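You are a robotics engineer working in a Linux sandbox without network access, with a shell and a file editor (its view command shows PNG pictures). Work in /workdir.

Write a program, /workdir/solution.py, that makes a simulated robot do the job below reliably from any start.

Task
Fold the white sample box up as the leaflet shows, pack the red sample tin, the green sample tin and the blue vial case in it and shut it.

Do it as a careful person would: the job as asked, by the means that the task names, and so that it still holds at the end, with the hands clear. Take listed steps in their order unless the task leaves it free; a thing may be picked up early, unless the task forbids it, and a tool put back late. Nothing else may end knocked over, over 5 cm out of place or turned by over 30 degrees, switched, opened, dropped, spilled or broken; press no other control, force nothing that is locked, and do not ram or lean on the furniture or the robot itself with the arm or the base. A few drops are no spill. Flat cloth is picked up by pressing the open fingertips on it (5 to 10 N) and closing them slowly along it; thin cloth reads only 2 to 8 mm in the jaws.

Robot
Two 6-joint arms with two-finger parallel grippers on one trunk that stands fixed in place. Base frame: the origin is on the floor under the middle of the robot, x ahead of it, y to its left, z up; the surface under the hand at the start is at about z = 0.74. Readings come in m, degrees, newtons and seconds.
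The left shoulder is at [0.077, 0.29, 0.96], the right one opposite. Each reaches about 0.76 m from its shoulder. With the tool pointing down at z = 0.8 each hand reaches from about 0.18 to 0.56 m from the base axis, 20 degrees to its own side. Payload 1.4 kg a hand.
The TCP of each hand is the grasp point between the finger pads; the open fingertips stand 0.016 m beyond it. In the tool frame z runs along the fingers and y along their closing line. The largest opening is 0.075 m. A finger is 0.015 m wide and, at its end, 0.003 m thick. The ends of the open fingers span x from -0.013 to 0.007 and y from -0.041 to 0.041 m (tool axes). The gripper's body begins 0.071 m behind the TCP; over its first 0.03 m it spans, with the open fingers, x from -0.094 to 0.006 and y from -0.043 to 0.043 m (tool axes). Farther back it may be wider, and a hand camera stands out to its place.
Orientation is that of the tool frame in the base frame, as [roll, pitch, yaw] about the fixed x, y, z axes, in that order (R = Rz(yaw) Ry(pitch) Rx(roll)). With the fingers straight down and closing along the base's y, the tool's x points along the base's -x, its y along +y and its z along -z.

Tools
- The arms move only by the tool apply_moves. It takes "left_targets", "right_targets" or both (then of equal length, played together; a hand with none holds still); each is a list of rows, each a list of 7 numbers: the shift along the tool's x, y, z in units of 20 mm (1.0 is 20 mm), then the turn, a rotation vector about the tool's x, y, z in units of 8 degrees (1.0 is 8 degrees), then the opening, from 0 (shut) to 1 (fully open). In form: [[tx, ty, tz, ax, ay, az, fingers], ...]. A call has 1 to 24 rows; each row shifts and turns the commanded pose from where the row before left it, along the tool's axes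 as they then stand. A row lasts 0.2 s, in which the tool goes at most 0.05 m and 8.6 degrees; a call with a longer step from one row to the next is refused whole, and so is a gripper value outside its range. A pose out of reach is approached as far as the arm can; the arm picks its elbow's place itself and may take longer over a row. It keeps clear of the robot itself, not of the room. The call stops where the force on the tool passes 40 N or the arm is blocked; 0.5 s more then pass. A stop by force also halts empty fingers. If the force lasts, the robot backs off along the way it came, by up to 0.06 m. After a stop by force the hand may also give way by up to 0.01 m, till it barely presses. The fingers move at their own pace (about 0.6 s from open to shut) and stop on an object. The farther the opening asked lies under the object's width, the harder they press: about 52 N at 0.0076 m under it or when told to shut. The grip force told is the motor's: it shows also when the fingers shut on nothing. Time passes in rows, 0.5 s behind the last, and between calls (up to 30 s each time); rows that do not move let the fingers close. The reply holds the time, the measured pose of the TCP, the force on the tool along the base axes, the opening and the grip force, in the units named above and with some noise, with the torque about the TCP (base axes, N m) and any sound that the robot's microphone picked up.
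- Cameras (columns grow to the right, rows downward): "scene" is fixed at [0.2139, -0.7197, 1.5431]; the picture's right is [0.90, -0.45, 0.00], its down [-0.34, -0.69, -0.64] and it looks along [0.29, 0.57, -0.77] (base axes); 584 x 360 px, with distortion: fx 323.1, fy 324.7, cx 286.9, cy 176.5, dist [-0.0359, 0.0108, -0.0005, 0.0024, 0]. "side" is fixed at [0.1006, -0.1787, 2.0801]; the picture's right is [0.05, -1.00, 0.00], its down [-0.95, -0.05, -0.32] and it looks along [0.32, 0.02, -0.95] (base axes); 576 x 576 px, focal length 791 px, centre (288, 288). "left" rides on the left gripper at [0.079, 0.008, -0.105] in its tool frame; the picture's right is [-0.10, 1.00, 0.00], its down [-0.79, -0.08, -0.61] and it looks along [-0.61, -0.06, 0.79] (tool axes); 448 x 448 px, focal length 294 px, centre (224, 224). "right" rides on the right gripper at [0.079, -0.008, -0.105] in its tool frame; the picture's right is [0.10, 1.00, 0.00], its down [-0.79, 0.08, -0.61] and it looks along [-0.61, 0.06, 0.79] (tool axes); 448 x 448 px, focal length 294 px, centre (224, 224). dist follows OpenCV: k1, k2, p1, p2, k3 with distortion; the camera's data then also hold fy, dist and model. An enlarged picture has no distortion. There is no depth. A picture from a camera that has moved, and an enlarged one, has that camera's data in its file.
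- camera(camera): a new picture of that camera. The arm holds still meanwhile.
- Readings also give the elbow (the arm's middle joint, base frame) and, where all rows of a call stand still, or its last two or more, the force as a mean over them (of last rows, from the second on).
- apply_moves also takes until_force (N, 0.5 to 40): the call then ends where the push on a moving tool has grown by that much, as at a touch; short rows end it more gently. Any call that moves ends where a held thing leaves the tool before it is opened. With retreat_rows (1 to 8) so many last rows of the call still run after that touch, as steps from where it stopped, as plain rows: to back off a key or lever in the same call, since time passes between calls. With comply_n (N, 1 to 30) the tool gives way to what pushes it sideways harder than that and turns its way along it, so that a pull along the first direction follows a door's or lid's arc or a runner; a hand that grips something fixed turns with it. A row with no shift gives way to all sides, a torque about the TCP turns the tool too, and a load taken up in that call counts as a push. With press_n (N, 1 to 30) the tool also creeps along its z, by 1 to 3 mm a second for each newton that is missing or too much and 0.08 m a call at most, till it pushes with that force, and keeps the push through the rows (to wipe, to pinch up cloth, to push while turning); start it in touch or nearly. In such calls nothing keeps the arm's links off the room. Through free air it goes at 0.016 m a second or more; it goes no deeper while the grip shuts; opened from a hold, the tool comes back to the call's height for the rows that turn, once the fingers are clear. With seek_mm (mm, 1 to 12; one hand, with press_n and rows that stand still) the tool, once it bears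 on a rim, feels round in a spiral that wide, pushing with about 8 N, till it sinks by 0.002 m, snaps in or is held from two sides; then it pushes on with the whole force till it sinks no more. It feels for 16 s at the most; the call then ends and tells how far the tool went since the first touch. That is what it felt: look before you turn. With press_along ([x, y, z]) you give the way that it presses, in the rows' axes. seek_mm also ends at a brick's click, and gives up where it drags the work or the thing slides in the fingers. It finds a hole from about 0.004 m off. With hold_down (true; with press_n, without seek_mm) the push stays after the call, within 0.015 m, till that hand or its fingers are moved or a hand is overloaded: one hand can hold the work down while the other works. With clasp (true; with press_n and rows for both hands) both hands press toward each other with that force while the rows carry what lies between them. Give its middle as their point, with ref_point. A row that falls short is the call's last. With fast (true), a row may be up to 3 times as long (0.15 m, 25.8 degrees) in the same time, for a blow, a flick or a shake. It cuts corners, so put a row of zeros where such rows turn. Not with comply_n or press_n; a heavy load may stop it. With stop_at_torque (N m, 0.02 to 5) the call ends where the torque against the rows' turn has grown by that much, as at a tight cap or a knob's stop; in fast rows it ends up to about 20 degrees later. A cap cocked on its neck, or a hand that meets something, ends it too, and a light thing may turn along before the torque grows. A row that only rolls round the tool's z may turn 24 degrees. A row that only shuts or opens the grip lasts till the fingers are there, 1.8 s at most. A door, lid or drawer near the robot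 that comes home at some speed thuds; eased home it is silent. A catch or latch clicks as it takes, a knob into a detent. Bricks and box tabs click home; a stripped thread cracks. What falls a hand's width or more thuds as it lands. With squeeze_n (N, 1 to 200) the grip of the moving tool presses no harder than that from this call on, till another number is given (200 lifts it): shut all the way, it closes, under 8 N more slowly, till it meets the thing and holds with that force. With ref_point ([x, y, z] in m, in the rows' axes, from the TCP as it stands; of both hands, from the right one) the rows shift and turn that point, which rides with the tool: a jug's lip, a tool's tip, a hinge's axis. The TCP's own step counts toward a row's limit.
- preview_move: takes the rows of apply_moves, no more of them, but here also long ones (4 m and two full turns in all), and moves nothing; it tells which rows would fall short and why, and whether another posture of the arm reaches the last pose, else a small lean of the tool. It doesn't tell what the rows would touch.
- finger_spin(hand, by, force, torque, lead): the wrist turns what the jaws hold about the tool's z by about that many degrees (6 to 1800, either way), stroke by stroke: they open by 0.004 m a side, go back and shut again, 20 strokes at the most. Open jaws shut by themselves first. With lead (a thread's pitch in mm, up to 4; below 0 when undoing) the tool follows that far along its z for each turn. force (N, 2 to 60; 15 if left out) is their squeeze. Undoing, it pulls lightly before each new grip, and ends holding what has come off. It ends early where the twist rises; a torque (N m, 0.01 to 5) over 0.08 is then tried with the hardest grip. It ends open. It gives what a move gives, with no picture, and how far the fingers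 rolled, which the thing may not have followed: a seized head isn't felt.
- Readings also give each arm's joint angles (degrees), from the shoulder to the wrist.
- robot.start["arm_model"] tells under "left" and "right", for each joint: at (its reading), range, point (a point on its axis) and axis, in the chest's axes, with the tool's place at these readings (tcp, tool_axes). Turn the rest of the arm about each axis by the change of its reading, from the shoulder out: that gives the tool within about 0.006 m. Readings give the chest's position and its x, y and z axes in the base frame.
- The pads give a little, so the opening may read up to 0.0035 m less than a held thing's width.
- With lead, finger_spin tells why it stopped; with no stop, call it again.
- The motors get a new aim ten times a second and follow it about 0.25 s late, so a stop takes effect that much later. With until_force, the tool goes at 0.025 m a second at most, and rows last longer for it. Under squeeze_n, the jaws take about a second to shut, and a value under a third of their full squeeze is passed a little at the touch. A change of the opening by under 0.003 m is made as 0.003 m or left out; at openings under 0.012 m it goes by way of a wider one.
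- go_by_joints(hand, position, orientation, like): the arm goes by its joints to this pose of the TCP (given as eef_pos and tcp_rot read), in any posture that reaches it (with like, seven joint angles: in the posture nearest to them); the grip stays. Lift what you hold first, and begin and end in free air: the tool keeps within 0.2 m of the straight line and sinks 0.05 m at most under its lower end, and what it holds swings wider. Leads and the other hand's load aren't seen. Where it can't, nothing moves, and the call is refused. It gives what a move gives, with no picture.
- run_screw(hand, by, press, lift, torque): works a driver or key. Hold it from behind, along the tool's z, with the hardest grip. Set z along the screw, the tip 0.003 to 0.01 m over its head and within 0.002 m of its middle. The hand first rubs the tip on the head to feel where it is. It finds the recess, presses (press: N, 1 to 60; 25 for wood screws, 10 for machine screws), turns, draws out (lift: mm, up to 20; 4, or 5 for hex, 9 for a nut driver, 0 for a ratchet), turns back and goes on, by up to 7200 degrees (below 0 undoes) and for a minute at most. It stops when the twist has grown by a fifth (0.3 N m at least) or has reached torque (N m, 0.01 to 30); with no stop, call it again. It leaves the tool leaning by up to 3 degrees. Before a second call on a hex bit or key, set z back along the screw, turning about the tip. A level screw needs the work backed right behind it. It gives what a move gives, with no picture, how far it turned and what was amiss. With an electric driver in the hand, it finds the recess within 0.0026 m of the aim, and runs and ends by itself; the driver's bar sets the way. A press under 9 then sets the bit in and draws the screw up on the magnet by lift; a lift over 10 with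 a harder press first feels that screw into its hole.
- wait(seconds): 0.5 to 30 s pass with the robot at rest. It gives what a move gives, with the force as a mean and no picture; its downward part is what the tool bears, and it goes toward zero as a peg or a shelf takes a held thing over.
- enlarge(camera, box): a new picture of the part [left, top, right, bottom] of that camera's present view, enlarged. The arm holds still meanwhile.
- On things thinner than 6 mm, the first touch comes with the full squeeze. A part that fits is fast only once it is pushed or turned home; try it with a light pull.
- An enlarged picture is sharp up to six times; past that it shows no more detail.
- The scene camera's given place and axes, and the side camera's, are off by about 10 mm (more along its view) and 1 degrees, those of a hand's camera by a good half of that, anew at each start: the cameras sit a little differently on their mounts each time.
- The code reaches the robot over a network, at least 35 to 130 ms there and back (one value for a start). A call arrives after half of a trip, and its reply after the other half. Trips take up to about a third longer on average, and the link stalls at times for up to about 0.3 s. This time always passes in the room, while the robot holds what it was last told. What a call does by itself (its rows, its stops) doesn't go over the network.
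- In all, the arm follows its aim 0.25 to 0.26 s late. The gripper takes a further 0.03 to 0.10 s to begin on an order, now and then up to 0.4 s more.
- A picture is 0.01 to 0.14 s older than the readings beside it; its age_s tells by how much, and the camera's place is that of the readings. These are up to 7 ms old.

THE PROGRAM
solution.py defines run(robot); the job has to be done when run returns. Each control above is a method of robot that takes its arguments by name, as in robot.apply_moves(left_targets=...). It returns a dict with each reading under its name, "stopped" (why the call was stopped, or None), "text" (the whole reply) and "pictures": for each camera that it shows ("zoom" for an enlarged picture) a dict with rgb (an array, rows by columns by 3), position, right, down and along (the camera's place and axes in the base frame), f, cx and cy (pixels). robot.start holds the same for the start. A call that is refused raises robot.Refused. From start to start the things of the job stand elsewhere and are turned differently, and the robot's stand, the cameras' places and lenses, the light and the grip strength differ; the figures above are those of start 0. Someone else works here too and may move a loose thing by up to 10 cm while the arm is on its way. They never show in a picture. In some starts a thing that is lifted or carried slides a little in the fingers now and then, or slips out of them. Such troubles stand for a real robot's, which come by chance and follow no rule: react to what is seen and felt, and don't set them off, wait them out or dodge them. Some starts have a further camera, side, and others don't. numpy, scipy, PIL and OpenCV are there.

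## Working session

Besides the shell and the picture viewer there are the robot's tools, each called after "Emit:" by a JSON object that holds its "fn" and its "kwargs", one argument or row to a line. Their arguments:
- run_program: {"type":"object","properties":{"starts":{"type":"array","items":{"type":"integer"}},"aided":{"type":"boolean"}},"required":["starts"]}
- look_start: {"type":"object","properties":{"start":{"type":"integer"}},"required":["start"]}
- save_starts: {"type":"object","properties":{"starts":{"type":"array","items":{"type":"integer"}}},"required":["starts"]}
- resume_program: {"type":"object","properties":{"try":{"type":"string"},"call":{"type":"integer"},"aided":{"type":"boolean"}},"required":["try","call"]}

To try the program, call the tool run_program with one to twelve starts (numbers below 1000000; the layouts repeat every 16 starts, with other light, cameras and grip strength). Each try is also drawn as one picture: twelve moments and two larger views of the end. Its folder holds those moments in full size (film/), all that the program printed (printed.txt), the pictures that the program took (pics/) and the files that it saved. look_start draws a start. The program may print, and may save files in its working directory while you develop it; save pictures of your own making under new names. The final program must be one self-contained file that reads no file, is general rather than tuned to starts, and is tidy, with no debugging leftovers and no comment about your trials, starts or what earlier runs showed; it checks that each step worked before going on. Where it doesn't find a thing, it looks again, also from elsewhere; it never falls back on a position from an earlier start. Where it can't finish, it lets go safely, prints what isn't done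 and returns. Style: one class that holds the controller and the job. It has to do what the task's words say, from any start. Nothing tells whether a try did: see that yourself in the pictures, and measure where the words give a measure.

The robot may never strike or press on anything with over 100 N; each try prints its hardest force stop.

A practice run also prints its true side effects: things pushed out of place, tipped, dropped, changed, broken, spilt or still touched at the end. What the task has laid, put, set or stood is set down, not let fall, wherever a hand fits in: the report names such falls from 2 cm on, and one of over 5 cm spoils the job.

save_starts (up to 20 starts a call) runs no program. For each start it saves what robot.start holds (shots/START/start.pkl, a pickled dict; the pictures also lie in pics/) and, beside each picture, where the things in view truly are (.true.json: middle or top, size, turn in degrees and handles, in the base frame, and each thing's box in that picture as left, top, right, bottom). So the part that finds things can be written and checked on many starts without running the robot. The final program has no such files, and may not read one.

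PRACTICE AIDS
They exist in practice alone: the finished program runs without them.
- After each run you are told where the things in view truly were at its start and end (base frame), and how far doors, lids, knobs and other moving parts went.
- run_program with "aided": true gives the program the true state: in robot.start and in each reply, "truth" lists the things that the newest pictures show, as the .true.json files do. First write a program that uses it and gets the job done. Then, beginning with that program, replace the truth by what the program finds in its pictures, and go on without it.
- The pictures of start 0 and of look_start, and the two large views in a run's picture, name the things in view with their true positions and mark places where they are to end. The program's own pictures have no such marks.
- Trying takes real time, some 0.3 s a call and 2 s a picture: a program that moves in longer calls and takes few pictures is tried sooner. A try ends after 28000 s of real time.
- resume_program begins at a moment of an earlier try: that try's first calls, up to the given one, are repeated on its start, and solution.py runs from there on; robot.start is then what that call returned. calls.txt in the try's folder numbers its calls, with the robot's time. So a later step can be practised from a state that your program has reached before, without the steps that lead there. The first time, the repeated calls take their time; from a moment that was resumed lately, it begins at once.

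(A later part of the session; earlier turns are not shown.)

Emit:
{"fn": "run_program", "kwargs": {
  "starts": [15,14],
  "aided": true
}}

```text
start 15: the program ran to its end; ended at 137 s after 66 calls; force stops 0; side effects: none; picture: runs/027_start15/film.png
truly, at the start (base frame, m): white sample box middle [0.353, -0.045, 0.741], turned -172.0 degrees; red sample tin middle [0.588, 0.24, 0.75], turned 145.0 degrees; white sample box inside top [0.353, -0.047, 0.743], turned -172.0 degrees; green sample tin middle [0.267, 0.242, 0.75], turned -108.0 degrees; blue vial case middle [0.358, 0.295, 0.75], turned -3.0 degrees; white sample box right side middle [0.243, -0.061, 0.741], turned to 0.0 degrees (shut 90.0, open 0.0); white sample box right front ear middle [0.228, 0.045, 0.741], turned to -0.0 degrees (shut 90.0, open 0.0); white sample box front wall middle [0.338, 0.06, 0.741], turned to -0.0 degrees (shut 90.0, open 0.0); white sample box wall top middle [0.334, 0.088, 0.741], turned to -0.0 degrees (shut 90.0, open 0.0); white sample box inner wall middle [0.33, 0.115, 0.741], turned to 0.0 degrees (shut 90.0, open 0.0); white sample box right back ear middle [0.258, -0.166, 0.741], turned to 0.0 degrees (shut 90.0, open 0.0); white sample box back wall middle [0.368, -0.15, 0.741], turned to -0.0 degrees (shut 90.0, open 0.0); white sample box left side middle [0.463, -0.029, 0.741], turned to 0.0 degrees (shut 90.0, open 0.0); white sample box left front ear middle [0.447, 0.077, 0.741], turned to -0.0 degrees (shut 90.0, open 0.0); white sample box left back ear middle [0.478, -0.134, 0.741], turned to 0.0 degrees (shut 90.0, open 0.0); white sample box right lid wing middle [0.283, -0.268, 0.741], turned to 0.0 degrees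 (shut 90.0, open 0.0)
truly, at the end (base frame, m): white sample box middle [0.404, -0.043, 0.742], turned -176.0 degrees; red sample tin middle [0.588, 0.24, 0.75], turned 145.0 degrees; white sample box inside top [0.404, -0.045, 0.743], turned -176.0 degrees; green sample tin middle [0.267, 0.242, 0.75], turned -108.0 degrees; blue vial case middle [0.358, 0.295, 0.75], turned -3.0 degrees; white sample box inner wall middle [0.391, 0.118, 0.742], turned to -0.8 degrees (shut 90.0, open 0.0); white sample box wall top middle [0.393, 0.09, 0.742], turned to 1.1 degrees (shut 90.0, open 0.0); white sample box lid flap middle [0.427, -0.346, 0.742], turned to 0.2 degrees (shut 90.0, open 0.0); white sample box front wall middle [0.395, 0.063, 0.742], turned to -0.1 degrees (shut 90.0, open 0.0); white sample box lid middle [0.42, -0.25, 0.741], turned to -0.0 degrees (shut 90.0, open 0.0); white sample box right front ear middle [0.285, 0.055, 0.744], turned to 0.2 degrees (shut 90.0, open 0.0); white sample box left front ear middle [0.506, 0.072, 0.742], turned to 0.2 degrees (shut 90.0, open 0.0); white sample box left lid wing middle [0.521, -0.245, 0.742], turned to 0.4 degrees (shut 90.0, open 0.0); white sample box right lid wing middle [0.319, -0.261, 0.742], turned to 0.3 degrees (shut 90.0, open 0.0); white sample box right side middle [0.293, -0.052, 0.744], turned to 5.2 degrees (shut 90.0, open 0.0); white sample box back wall middle [0.412, -0.149, 0.741], turned to 0.0 degrees (shut 90.0, open 0.0)
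truly, parts that move: white sample box right side turns from 90 (shut) to 0 (open) degrees: 0 at the start, 0 to 5.2 on the way, 5.2 at the end; white sample box right front ear turns from 90 (shut) to 0 (open) degrees: -0 at the start, -0 to 0.3 on the way, 0.2 at the end; white sample box front wall turns from 90 (shut) to 0 (open) degrees: -0 at the start, -0.1 to 0.7 on the way, -0.1 at the end; white sample box wall top turns from 90 (shut) to 0 (open) degrees: -0 at the start, -0 to 1.1 on the way, 1.1 at the end; white sample box inner wall turns from 90 (shut) to 0 (open) degrees: 0 at the start, -0.8 to 0.1 on the way, -0.8 at the end; white sample box right back ear turns from 90 (shut) to 0 (open) degrees: 0 at the start, 0 to 0.2 on the way, 0.2 at the end; white sample box back wall turns from 90 (shut) to 0 (open) degrees: -0 at the start, -0.3 to 0.2 on the way, 0 at the end; white sample box left side turns from 90 (shut) to 0 (open) degrees: 0 at the start, 0 to 0.3 on the way, 0.3 at the end
4 look r ok 184 / 200 dp [-1.4 -8.8 -2.7] dr [-1.   2.8  0.3] 
9 look r ok 166 / 174 dp [17.   6.1  0.4] dr [ 0.  -0.5 -5.1] 
   box [371.3 -55.7 740.    4.6]  | d [-5.3 -0.3 0.5 1.4] t0
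14 look r ok 163 / 171 dp [16.7  4.9  0.2] dr [-0.1 -0.  -4.6] 
   box [371.4 -55.2 740.    4.5]  | d [-5.4 -0.8 -0.5 1.5] t0
19 look r ok 164 / 176 dp [12.  -0.2  0. ] dr [-0.1  0.1 -3.9] 
   box [376.2 -49.6 740.    3.8]  | d [-5.2 0.6 0.5 1.2] t0
24 look r ok 214 / 227 dp [-6.5 -1.8  0. ] dr [-0.1  0.2  1. ] 
   box [402.1 -48.5 740.    2.9]  | d [-4.1 2.5 -0.5 1.1] t0
   bite w65.4 g14 a0   rolled w49.0 g0 a0   far side 2  | d [ 1.4 4.3 -0.5 0.9] t0
   bite w65.7 g14 a1   rolled w49.4 g0 a5   near side 6 ns=5 | d [ 1.  2. -0.5 0.9] t0
   bite w63.5 g12 a0   rolled w47.5 g0 a0   near wing 6 ns=5 | d [-0.2 6.4 0.5 0.5] t0
   bite w67.3 g10 a2   rolled w52.1 g0 a0   far wing 6  | d [1.7 8.2 0.5 0.9] t0
   bite w68.0 g14 a1   rolled w51.3 g0 a0   flap 12  | d [0.9 9.4 0.5 0.7] t0
   bite w66.9 g14 a0   rolled w50.2 g0 a-1   inner 1 inner=-1 ns=5 top=1 | d [ 1.1 10.3 0.5 0.5] t0

start 14: the program ran to its end; ended at 163 s after 77 calls; force stops 0; side effects: none; picture: runs/027_start14/film.png
truly, at the start (base frame, m): white sample box middle [0.449, -0.041, 0.741], turned 159.0 degrees; red sample tin middle [0.385, 0.234, 0.75], turned 1.0 degrees; white sample box inside top [0.448, -0.042, 0.743], turned 159.0 degrees; green sample tin middle [0.458, 0.22, 0.75], turned 84.0 degrees; blue vial case middle [0.55, 0.235, 0.75], turned -29.0 degrees; white sample box right back ear middle [0.307, -0.1, 0.741], turned to 0.0 degrees (shut 90.0, open 0.0); white sample box right side middle [0.345, -0.001, 0.741], turned to 0.0 degrees (shut 90.0, open 0.0); white sample box right lid wing middle [0.279, -0.201, 0.741], turned to 0.0 degrees (shut 90.0, open 0.0); white sample box back wall middle [0.411, -0.14, 0.741], turned to -0.0 degrees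 (shut 90.0, open 0.0); white sample box right front ear middle [0.383, 0.099, 0.741], turned to -0.0 degrees (shut 90.0, open 0.0); white sample box lid middle [0.374, -0.234, 0.741], turned to 0.0 degrees (shut 90.0, open 0.0); white sample box front wall middle [0.487, 0.059, 0.741], turned to -0.0 degrees (shut 90.0, open 0.0); white sample box wall top middle [0.497, 0.085, 0.741], turned to -0.0 degrees (shut 90.0, open 0.0); white sample box inner wall middle [0.506, 0.11, 0.741], turned to 0.0 degrees (shut 90.0, open 0.0); white sample box left back ear middle [0.514, -0.179, 0.741], turned to 0.0 degrees (shut 90.0, open 0.0); white sample box left side middle [0.552, -0.08, 0.741], turned to 0.0 degrees (shut 90.0, open 0.0)
truly, at the end (base frame, m): white sample box middle [0.41, -0.053, 0.742], turned 177.0 degrees; red sample tin middle [0.385, 0.234, 0.75], turned 1.0 degrees; white sample box inside top [0.409, -0.055, 0.743], turned 177.0 degrees; green sample tin middle [0.458, 0.22, 0.75], turned 84.0 degrees; blue vial case middle [0.55, 0.235, 0.75], turned -29.0 degrees; white sample box inner wall middle [0.419, 0.108, 0.742], turned to -0.7 degrees (shut 90.0, open 0.0); white sample box wall top middle [0.417, 0.081, 0.742], turned to 1.1 degrees (shut 90.0, open 0.0); white sample box lid flap middle [0.392, -0.356, 0.742], turned to 0.5 degrees (shut 90.0, open 0.0); white sample box front wall middle [0.416, 0.053, 0.742], turned to -0.0 degrees (shut 90.0, open 0.0); white sample box lid middle [0.398, -0.26, 0.741], turned to 0.0 degrees (shut 90.0, open 0.0); white sample box right front ear middle [0.305, 0.061, 0.742], turned to 0.2 degrees (shut 90.0, open 0.0); white sample box left front ear middle [0.527, 0.048, 0.742], turned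 to 0.3 degrees (shut 90.0, open 0.0); white sample box right lid wing middle [0.297, -0.257, 0.742], turned to 0.4 degrees (shut 90.0, open 0.0); white sample box left lid wing middle [0.498, -0.269, 0.742], turned to 0.3 degrees (shut 90.0, open 0.0); white sample box right side middle [0.299, -0.047, 0.742], turned to 0.4 degrees (shut 90.0, open 0.0); white sample box back wall middle [0.403, -0.159, 0.741], turned to 0.0 degrees (shut 90.0, open 0.0)
truly, parts that move: white sample box right back ear turns from 90 (shut) to 0 (open) degrees: 0 at the start, 0 to 0.3 on the way, 0.3 at the end; white sample box right side turns from 90 (shut) to 0 (open) degrees: 0 at the start, 0 to 0.4 on the way, 0.4 at the end; white sample box right lid wing turns from 90 (shut) to 0 (open) degrees: 0 at the start, 0 to 0.6 on the way, 0.4 at the end; white sample box back wall turns from 90 (shut) to 0 (open) degrees: -0 at the start, -0.3 to 0.2 on the way, 0 at the end; white sample box right front ear turns from 90 (shut) to 0 (open) degrees: -0 at the start, -0 to 0.3 on the way, 0.2 at the end; white sample box lid turns from 90 (shut) to 0 (open) degrees: 0 at the start, -0.2 to 0.2 on the way, 0 at the end; white sample box front wall turns from 90 (shut) to 0 (open) degrees: -0 at the start, -0.1 to 0.3 on the way, -0 at the end; white sample box wall top turns from 90 (shut) to 0 (open) degrees: -0 at the start, -0.1 to 1.1 on the way, 1.1 at the end
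4 look r ok 161 / 163 dp [-2.5  1.7 -2.1] dr [ 1.4 -1.   0.2] 
10 look r ok 333 / 333 dp [-28.   -2.2   1.9] dr [ 0.3 -0.2  7.5] 
   box [451.1 -53.7 740.   -7.3]  | d [-0.1 -4.3 0.5 -0.7] t0
15 look r BAD 36 / 200 dp [-0. -0. -0.] dr [-0.  0. -0.] 
   box [411.2 -50.  740.    0. ]  | d [35.8 -7.  0.5 -7. ] t0
20 look r ok 315 / 315 dp [-25.3  -1.5   0.8] dr [-0.  -0.   6.6] 
   box [431.  -54.2 740.   -6.4]  | d [ 1. -2.8 -0.5 -0.6] t0
25 look r ok 281 / 281 dp [-14.6  -3.7   0.4] dr [-0.   0.1  4.6] 
   box [416.  -48.7 740.   -4.4]  | d [ 3. -1.3 0.5 -0.6] t0
30 look r ok 302 / 302 dp [-17.3   0.8   0.1] dr [0.1 0.1 3.3] 
   box [417.4 -52.9 740.   -3.2]  | d [ 3.6 -1.1 0.5 -0.8] t0
35 look r ok 176 / 176 dp [-4.3  2.9  0.1] dr [-0.  -0.1  0.4] 
   box [400.1 -53.5 740.   -3.6]  | d [ 1.9 -0.5 -0.5 -0.4] t0
   bite w70.5 g12 a1   rolled w55.0 g0 a0   far side 20  | d [ 0.4 1. -0.5 -0.6] t0
   bite w73.9 g10 a0   rolled w57.8 g0 a0   near side 23  | d [ 1.6 1.4 -0.5 -1. ] t0
   bite w59.0 g14 a1   rolled w42.9 g0 a0   near wing 2  | d [-0.4 -0.2 0.5 -0. ] t0
   bite w71.4 g10 a1   rolled w55.7 g0 a0   far wing 12  | d [ 0.7 -0.5 0.5 -0.1] t0
   bite w65.6 g11 a0   rolled w49.6 g0 a0   flap 8  | d [ 0.5 -1.1 0.5 -0. ] t0
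   bite w68.9 g13 a0   rolled w51.9 g0 a-1   inner 3 top=1 | d [-0.1 0.2 0.5 -0. ] t0
```

```bash
cd /workdir; ls; wc -l src/*.py
```

```text
cal.pkl
dev.py
exp
kin.py
last.sh
layouts.npy
lib0.py
lib1.py
mk.sh
mont.py
off.py
old
pics
runs
shots
solution.py
src
start0
v
vis.py
  207 src/a_geom.py
  134 src/b_vision.py
  247 src/c_ctl.py
  138 src/d_fold.py
   75 src/x_dbg.py
  801 total
```

```bash
cd /workdir; cat src/a_geom.py src/b_vision.py
```

```text
"""Folds the sample box, packs the two tins and the vial case in it and shuts it.

All work is planned in the box's frame, in millimetres and degrees: X across the box (away from
the robot), Y toward the front wall, Z up from the table. The arms' readings are several degrees
off, so each hand is calibrated on the way by fitting a model of the box to its camera's pictures.
"""
from types import SimpleNamespace as Record

import cv2
import numpy as np
from scipy.ndimage import map_coordinates
from scipy.spatial.transform import Rotation

LEFT, RIGHT = 'left', 'right'


def vec(*values):
    return np.array(values, float)


def rot(vector):
    """Matrix of a rotation vector in degrees."""
    return cv2.Rodrigues(np.radians(np.array(vector, float)))[0]


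def rotvec(matrix):
    """Rotation vector of a matrix, in degrees."""
    return np.degrees(Rotation.from_matrix(matrix).as_rotvec())


def rx(angle):
    return rot((angle, 0, 0))


def ry(angle):
    return rot((0, angle, 0))


def rz(angle):
    return rot((0, 0, angle))


def sin(angle):
    return np.sin(np.radians(angle))


def cos(angle):
    return np.cos(np.radians(angle))


def norm(vector):
    return float(np.linalg.norm(vector))


# ---------------------------------------------------------------- the arms

JOINTS = [0, 1, 3, 4, 5, 6]                     # the third of the seven readings is no joint
DEAD_BAND = vec(.33, 1.1, .75, .62, .65, .65)   # lag of each joint by friction, degrees
STIFFNESS = np.radians(vec(80, 80, 80, 10, 10, 10))  # of each joint's servo, N m a degree
TIP = vec(0, 0, 16)                             # the fingers' end, from the TCP
FULL_OPENING = 75.
DOWN = np.diag([-1., 1, -1])
UP = vec(0, 0, 1)


def tool(yaw=0, lean=0, toward=0):
    """Tool turned by yaw about the vertical, its fingers leant to point toward an azimuth."""
    return rz(toward) @ ry(-lean) @ rz(yaw - toward) @ DOWN


def push(x=0, y=0, z=0, at=(0, 0, 0)):
    """The load (N and N m) of a force that the hand exerts at an offset from the fingers' end."""
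    return np.r_[x, y, z, np.cross(at, (x, y, z)) / 1000]


def landing(place, load):
    """Stations that bring the fingers down gently on a place and then build up a load."""
    return [place + 8 * UP, place + 3 * UP, place, *((None, None, None, load * part) for part in (.06, .12, .2, 1))]


def make_chain(model, chest):
    axes = np.array(model['axis'])[JOINTS]
    return Record(at=np.array(model['at'])[JOINTS], range=np.array(model['range'])[JOINTS].T,
                  points=(np.array(model['point'])[JOINTS] + chest) * 1000,
                  axes=axes / np.linalg.norm(axes, axis=1)[:, None],
                  tcp=(np.array(model['tcp']) + chest) * 1000,
                  turn=Rotation.from_matrix(np.array(model['tool_axes']).T).as_matrix())


def forward(chain, q):
    """TCP, tool axes, Jacobian (mm and degrees per degree) and the joints' places."""
    turn, shift, points, axes = np.eye(3), np.zeros(3), np.zeros((6, 3)), np.zeros((6, 3))
    for i, angle in enumerate(q - chain.at):
        points[i], axes[i] = turn @ chain.points[i] + shift, turn @ chain.axes[i]
        turn = turn @ rot(chain.axes[i] * angle)
        shift = points[i] - turn @ chain.points[i]
    tcp = turn @ chain.tcp + shift
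    return tcp, turn @ chain.turn, np.vstack([np.radians(np.cross(axes, tcp - points)).T, axes.T]), points


def inverse(chain, tcp, turn, q, slack=0):
    """Joint angles near q for a pose, and by how many millimetres they miss it."""
    weight = vec(1, 1, 1, 3, 3, 3)
    for _ in range(40):
        place, axes, jacobian, _ = forward(chain, q)
        error = np.r_[tcp - place, rotvec(turn @ axes.T)] * weight
        if np.abs(error).max() < .01:
            break
        jacobian = jacobian * weight[:, None]
        step = np.linalg.solve(jacobian.T @ jacobian + .02 * np.eye(6), jacobian.T @ error)
        q = np.clip(q + step * min(1, 10 / np.abs(step).max()), chain.range[0] - slack, chain.range[1] + slack)
    return q, norm(error)


def gravity_torques(chain, q):
    """Rough weight torque on each joint (N m); the joints' flex and play follow it."""
    tcp, turn, jacobian, points = forward(chain, q)
    masses = [(1, 1.3, points[1:3].mean(0)), (2, 1., points[2:4].mean(0)), (3, .45, points[3:5].mean(0)),
              (4, .4, points[5]), (5, .6, tcp + turn @ vec(-40, 0, -90))]
    return np.array([sum(np.cross(place - points[j], vec(0, 0, -.00981 * mass)) @ jacobian[3:, j]
                         for link, mass, place in masses if link >= j) for j in range(6)])


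# ---------------------------------------------------------------- the box

CARD = 3.


def set_angle(peak):
    """The angle that a crease keeps after it was held at peak for some seconds."""
    return max(2 * peak / 3 - 9, min(peak, 8))


def mirrored(half):
    return half + [(-x, y) for x, y in half[::-1]]


def make_panels():
    """Each panel of the flat blank: parent, hinge point, hinge axis, outline, the outline's creases."""
    panels = {
        'base': (None, (0, 0), (1, 0), mirrored([(86.5, -81.6), (86.5, 81.6)]), (0, 1, 2, 3)),
        'front': ('base', (0, 81.6), (1, 0), mirrored([(86.4, 81.6), (87.9, 86.5), (87.9, 130.6)]), (0, 2, 4, 5)),
        'top': ('front', (0, 130.6), (1, 0), mirrored([(83.5, 130.6), (83.5, 137.5)]), (1, 3)),
        'inner': ('top', (0, 137.5), (1, 0), mirrored([(83.5, 137.5), (80.6, 183.9), (65.1, 183.9), (63.1, 186.9),
                                                       (32.2, 186.9), (30, 183.9)]), (2, 4, 6, 8, 11)),
        'back': ('base', (0, -81.6), (-1, 0), mirrored([(86.3, -130.6), (86.3, -81.6)]), (1, 3)),
        'lid': ('back', (0, -130.6), (-1, 0), mirrored([(82.3, -283.2), (82.3, -130.6)]), (0, 1, 2, 3)),
        'flap': ('lid', (0, -283.2), (-1, 0), mirrored([(65, -323.3), (76.9, -283.2)]), (1,))}
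    pairs = {
        'side': ('base', (86.5, 0), (0, -1), [(86.5, -78.2), (135.8, -78.2), (135.8, 78.2), (86.5, 78.2)], (0, 2, 3)),
        'front ear': ('side', (0, 78.2), (1, 0),
                      [(90, 78.2), (133.7, 78.2), (133.7, 117.8), (123.5, 137.8), (90, 137.8)], (0,)),
        'back ear': ('side', (0, -78.2), (-1, 0),
                     [(90, -78.2), (90, -134.3), (123.4, -134.3), (133.7, -114.5), (133.7, -78.2)], (4,)),
        'wing': ('lid', (82.3, 0), (0, -1), [(82.3, -137.4), (82.3, -276.4), (122.9, -260.2), (122.9, -182),
                                             (114.7, -165.4), (106.6, -152.9), (97.3, -143.2), (89.6, -138.4)], (0,))}
    for name, (parent, hinge, axis, outline, creases) in pairs.items():
        for sign, which in ((1, 'far '), (-1, 'near ')):
            panels[which + name] = (which + parent if parent == 'side' else parent, (sign * hinge[0], hinge[1]),
                                    (axis[0], sign * axis[1]), [(sign * x, y) for x, y in outline], creases)
    return panels


PANELS = make_panels()
NAMES = list(PANELS)
SLOTS = [[(s * 29.6, 72.5), (s * 65.8, 72.5), (s * 65.8, 77), (s * 29.6, 77)] for s in (1, -1)]
HULLS = {name: cv2.convexHull(np.array(panel[3], np.float32))[:, 0].astype(float) for name, panel in PANELS.items()}


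def panel_frames(folds):
    """For each panel the turn and shift that take its flat coordinates to the box's."""
    frames = {'base': (np.eye(3), np.zeros(3))}
    for name in NAMES[1:]:
        parent, hinge, axis = PANELS[name][:3]
        turn, shift = frames[parent]
        hinge, fold = vec(*hinge, CARD / 2), rot(vec(*axis, 0) * folds.get(name, 0))
        frames[name] = turn @ fold, shift + turn @ (hinge - fold @ hinge)
    return frames


def winding(outline):
    edges = np.roll(outline, -1, 0) - outline
    return edges, np.sign(np.sum(outline[:, 0] * edges[:, 1] - outline[:, 1] * edges[:, 0]))


def make_samples(gap=4.):
    """Points on the cut edges: panel, x, y, tangent, normal into the card."""
    samples = []
    for k, name in enumerate(NAMES):
        loops = [(*PANELS[name][3:], 1)] + [(slot, (), -1) for slot in SLOTS if name == 'base']
        for outline, creases, sense in loops:
            outline = np.array(outline, float)
            edges, sign = winding(outline)
            for i, edge in enumerate(edges):
                count, along = max(1, round(norm(edge) / gap)), edge / norm(edge)
                samples += [(k, *(outline[i] + edge * (j + .5) / count), *along, *(along[::-1] * (-1, 1) * sign * sense))
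                            for j in range(count) if i not in creases]
    return np.array(samples)


SAMPLES = make_samples()


def inside(hull, points):
    edges, sign = winding(hull)
    offsets = points[:, None] - hull
    return (sign * (edges[:, 0] * offsets[..., 1] - edges[:, 1] * offsets[..., 0]) > 0).all(1)


# ---------------------------------------------------------------- pictures

def make_view(picture):
    rgb = np.asarray(picture['rgb'])
    gray = cv2.GaussianBlur(rgb.astype(np.float32).mean(2), (0, 0), .7)
    white = np.percentile(gray, 96)
    dark = cv2.morphologyEx((gray < .33 * white).astype(np.uint8), cv2.MORPH_OPEN, np.ones((9, 9), np.uint8))
    return Record(rgb=rgb, gray=gray, white=white, dark=cv2.dilate(dark, np.ones((7, 7), np.uint8)),
                  size=vec(*gray.shape[::-1]), eye=np.array(picture['position']) * 1000,
                  turn=Rotation.from_matrix(np.array([picture[k] for k in ('right', 'down', 'along')]).T).as_matrix(),
                  focal=vec(picture['f'], picture.get('fy', picture['f'])),
                  centre=vec(picture['cx'], picture['cy']) - .5, dist=picture.get('dist'))


def project(view, points):
    """Pixels of points that are given in the camera's frame."""
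    flat = points[..., :2] / np.maximum(points[..., 2:], 1)
    if view.dist is not None:
        k1, k2, p1, p2, k3 = view.dist
        x, y = flat[..., 0], flat[..., 1]
        r = np.minimum(x * x + y * y, 2)
        scale = 1 + r * (k1 + r * (k2 + r * k3))
        flat = np.stack([x * scale + 2 * p1 * x * y + p2 * (r + 2 * x * x),
                         y * scale + p1 * (r + 2 * y * y) + 2 * p2 * x * y], -1)
    return flat * view.focal + view.centre


def sample(image, pixels, order=1):
    return map_coordinates(image, [pixels[..., 1], pixels[..., 0]], order=order, mode='nearest')


def find_eye(view, mount, opening):
    """The hand camera's true place in the tool's frame, from where it sees the open fingertips."""
    tips = vec((4.5, -opening / 2 - 2, 15), (4.5, opening / 2 + 2, 15))
    expected = project(view, (tips - mount.eye) @ mount.turn)
    across = (expected[1] - expected[0]) / norm(expected[1] - expected[0])
    down, grid, rays = vec(-across[1], across[0]), np.arange(-45, 45, .25), []
    for pixel in expected:
        patch = sample(view.rgb.astype(np.float32).mean(2),
                       pixel + grid[None, :, None] * across + grid[:, None, None] * down, 3)
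        dark, light = np.percentile(patch[-80:], 8), np.median(patch[:200])
        count, labels, stats, _ = cv2.connectedComponentsWithStats((patch < (dark + light) / 2).astype(np.uint8))
        fingers = [i for i in range(1, count) if stats[i, 1] > 0 and stats[i, 1] + stats[i, 3] == len(grid)]
        if not fingers or light < 2.2 * dark:
            return None
        finger = max(fingers, key=lambda i: stats[i, 4])
        top = stats[finger, 1]
        column = np.nonzero(labels[top:top + 4] == finger)[1].mean()
        ray = mount.turn @ np.r_[(pixel + (grid[0] + column / 4) * across + grid[top] * down - view.centre) / view.focal, 1]
        rays.append(np.eye(3) - np.outer(ray, ray) / (ray @ ray))
    eye = np.linalg.solve(sum(rays), sum(ray @ tip for ray, tip in zip(rays, tips)))
    return eye if norm(rays[0] @ (eye - tips[0])) < .9 and norm(eye - mount.eye) < 24 else None


def edge_points(frames, eye, index, face=None):
    """Edge samples on the card's face that looks at the eye: points, tangents, inward normals, face, face normals."""
    samples = SAMPLES[index]
    panel = samples[:, 0].astype(int)
    turns, shifts = (np.array([frames[name][i] for name in NAMES])[panel] for i in (0, 1))
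    points, tangents, inward = (turns[..., 0] * samples[:, i, None] + turns[..., 1] * samples[:, i + 1, None]
                                for i in (1, 3, 5))
    normals = turns[..., 2]
    points = points + shifts + CARD / 2 * normals
    if face is None:
        face = np.sign(((eye - points) * normals).sum(1))
    return points + CARD / 2 * face[:, None] * normals, tangents, inward, face, normals


def hidden(frames, eye, points, owner):
    covered = np.zeros(len(points), bool)
    for k, name in enumerate(NAMES):
        turn, shift = frames[name]
        origin, local = (eye - shift) @ turn - (0, 0, CARD / 2), (points - shift) @ turn - (0, 0, CARD / 2)
        behind = np.flatnonzero((local[:, 2] * origin[2] < 0) & (owner != k))
        local = local[behind]
        crossing = local + (origin - local) * (local[:, 2] / (local[:, 2] - origin[2]))[:, None]
        covered[behind[inside(HULLS[name], crossing[:, :2])]] = True
    return covered


def match_edges(view, frames, turn, eye, reach):
    """Finds the picture's edge beside each edge sample that a camera (turn, eye in the box's frame) should see."""
    index = np.arange(len(SAMPLES))
    points, tangents, inward, face, normals = edge_points(frames, eye, index)
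    local, rays = (points - eye) @ turn, eye - points
    pixels = project(view, local)
    shown = ((local[:, 2] > 30) & (pixels > 3).all(1) & (pixels < view.size - 4).all(1)
             & (np.abs((rays * normals).sum(1)) > .12 * np.linalg.norm(rays, axis=1)))
    shown[shown] = ~hidden(frames, eye, points[shown], SAMPLES[shown, 0])
    index, tangents, inward, face, pixels, local = (a[shown] for a in (index, tangents, inward, face, pixels, local))
    along = project(view, local + tangents @ turn) - pixels
    along /= np.linalg.norm(along, axis=1)[:, None] + 1e-9
    outward = along[:, ::-1] * (1, -1)
    outward *= -np.sign(((project(view, local + inward @ turn) - pixels) * outward).sum(1))[:, None]
    steps = np.arange(-reach - 3, reach + 3.1)
    line = pixels[:, None] + steps[:, None] * outward[:, None]
    profile = sum(sample(view.gray, line + side * along[:, None]) for side in (-1.5, 0, 1.5)) / 3 / view.white
    fall = profile[:, :-2] - profile[:, 2:]
    middle, line, steps = fall[:, 2:-2], line[:, 3:-3], steps[3:-3]
    peaks = ((middle >= fall[:, 1:-3]) & (middle > fall[:, 3:-1]) & (middle > .05) & (profile[:, :-6] > .45)
             & (sample(view.dark, line, 0) == 0) & (line > 2).all(2) & (line < view.size - 3).all(2))
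    score = np.where(peaks, np.minimum(middle, .15) * np.exp(-.7 * (steps / reach) ** 2), 0)
    rows, best = np.arange(len(index)), score.argmax(1)
    before, peak, after = (fall[rows, best + i] for i in (1, 2, 3))
    offset = steps[best] + np.clip(.5 * (before - after) / np.minimum(before - 2 * peak + after, -1e-6), -.5, .5)
    hit = score[rows, best] > 0
    return Record(index=index[hit], face=face[hit], normal=outward[hit], pixels=(pixels + offset[:, None] * outward)[hit],
                  shown=index[sample(view.dark, pixels, 0) == 0], expected=pixels)


def fit_edges(view, model, size, reaches, guess=None):
    """Fits model(x) = (folds, camera turn, eye) to a picture; x has a standard normal prior."""
    x = np.zeros(size) if guess is None else guess
    for reach in reaches:
        folds, turn, eye = model(x)
        found = match_edges(view, panel_frames(folds), turn, eye, reach)

        def misfit(at):
            folds, turn, eye = model(at)
            points = edge_points(panel_frames(folds), eye, found.index, found.face)[0]
            return ((project(view, (points - eye) @ turn) - found.pixels) * found.normal).sum(1)

        error, step = misfit(x), np.zeros(size)
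        jacobian = np.array([(misfit(x + nudge * 1e-3) - error) * 1e3 for nudge in np.eye(size)]).T
        for scale in np.geomspace(reach, max(reach / 5, .7), 6):
            weight = 1 / (1 + ((error + jacobian @ step) / scale) ** 2) ** 2 / max(1.5, reach / 2) ** 2
            information = jacobian.T @ (jacobian * weight[:, None]) + np.eye(size)
            step = -np.linalg.solve(information, jacobian.T @ (weight * error) + x)
        x = x + step
    fitting = found.index[np.abs(error + jacobian @ step) < 1.2]
    return Record(x=x, cov=np.linalg.inv(information), fitting=fitting, shown=found.shown, found=found,
                  score=len(fitting) - 1.5 * x @ x)
```

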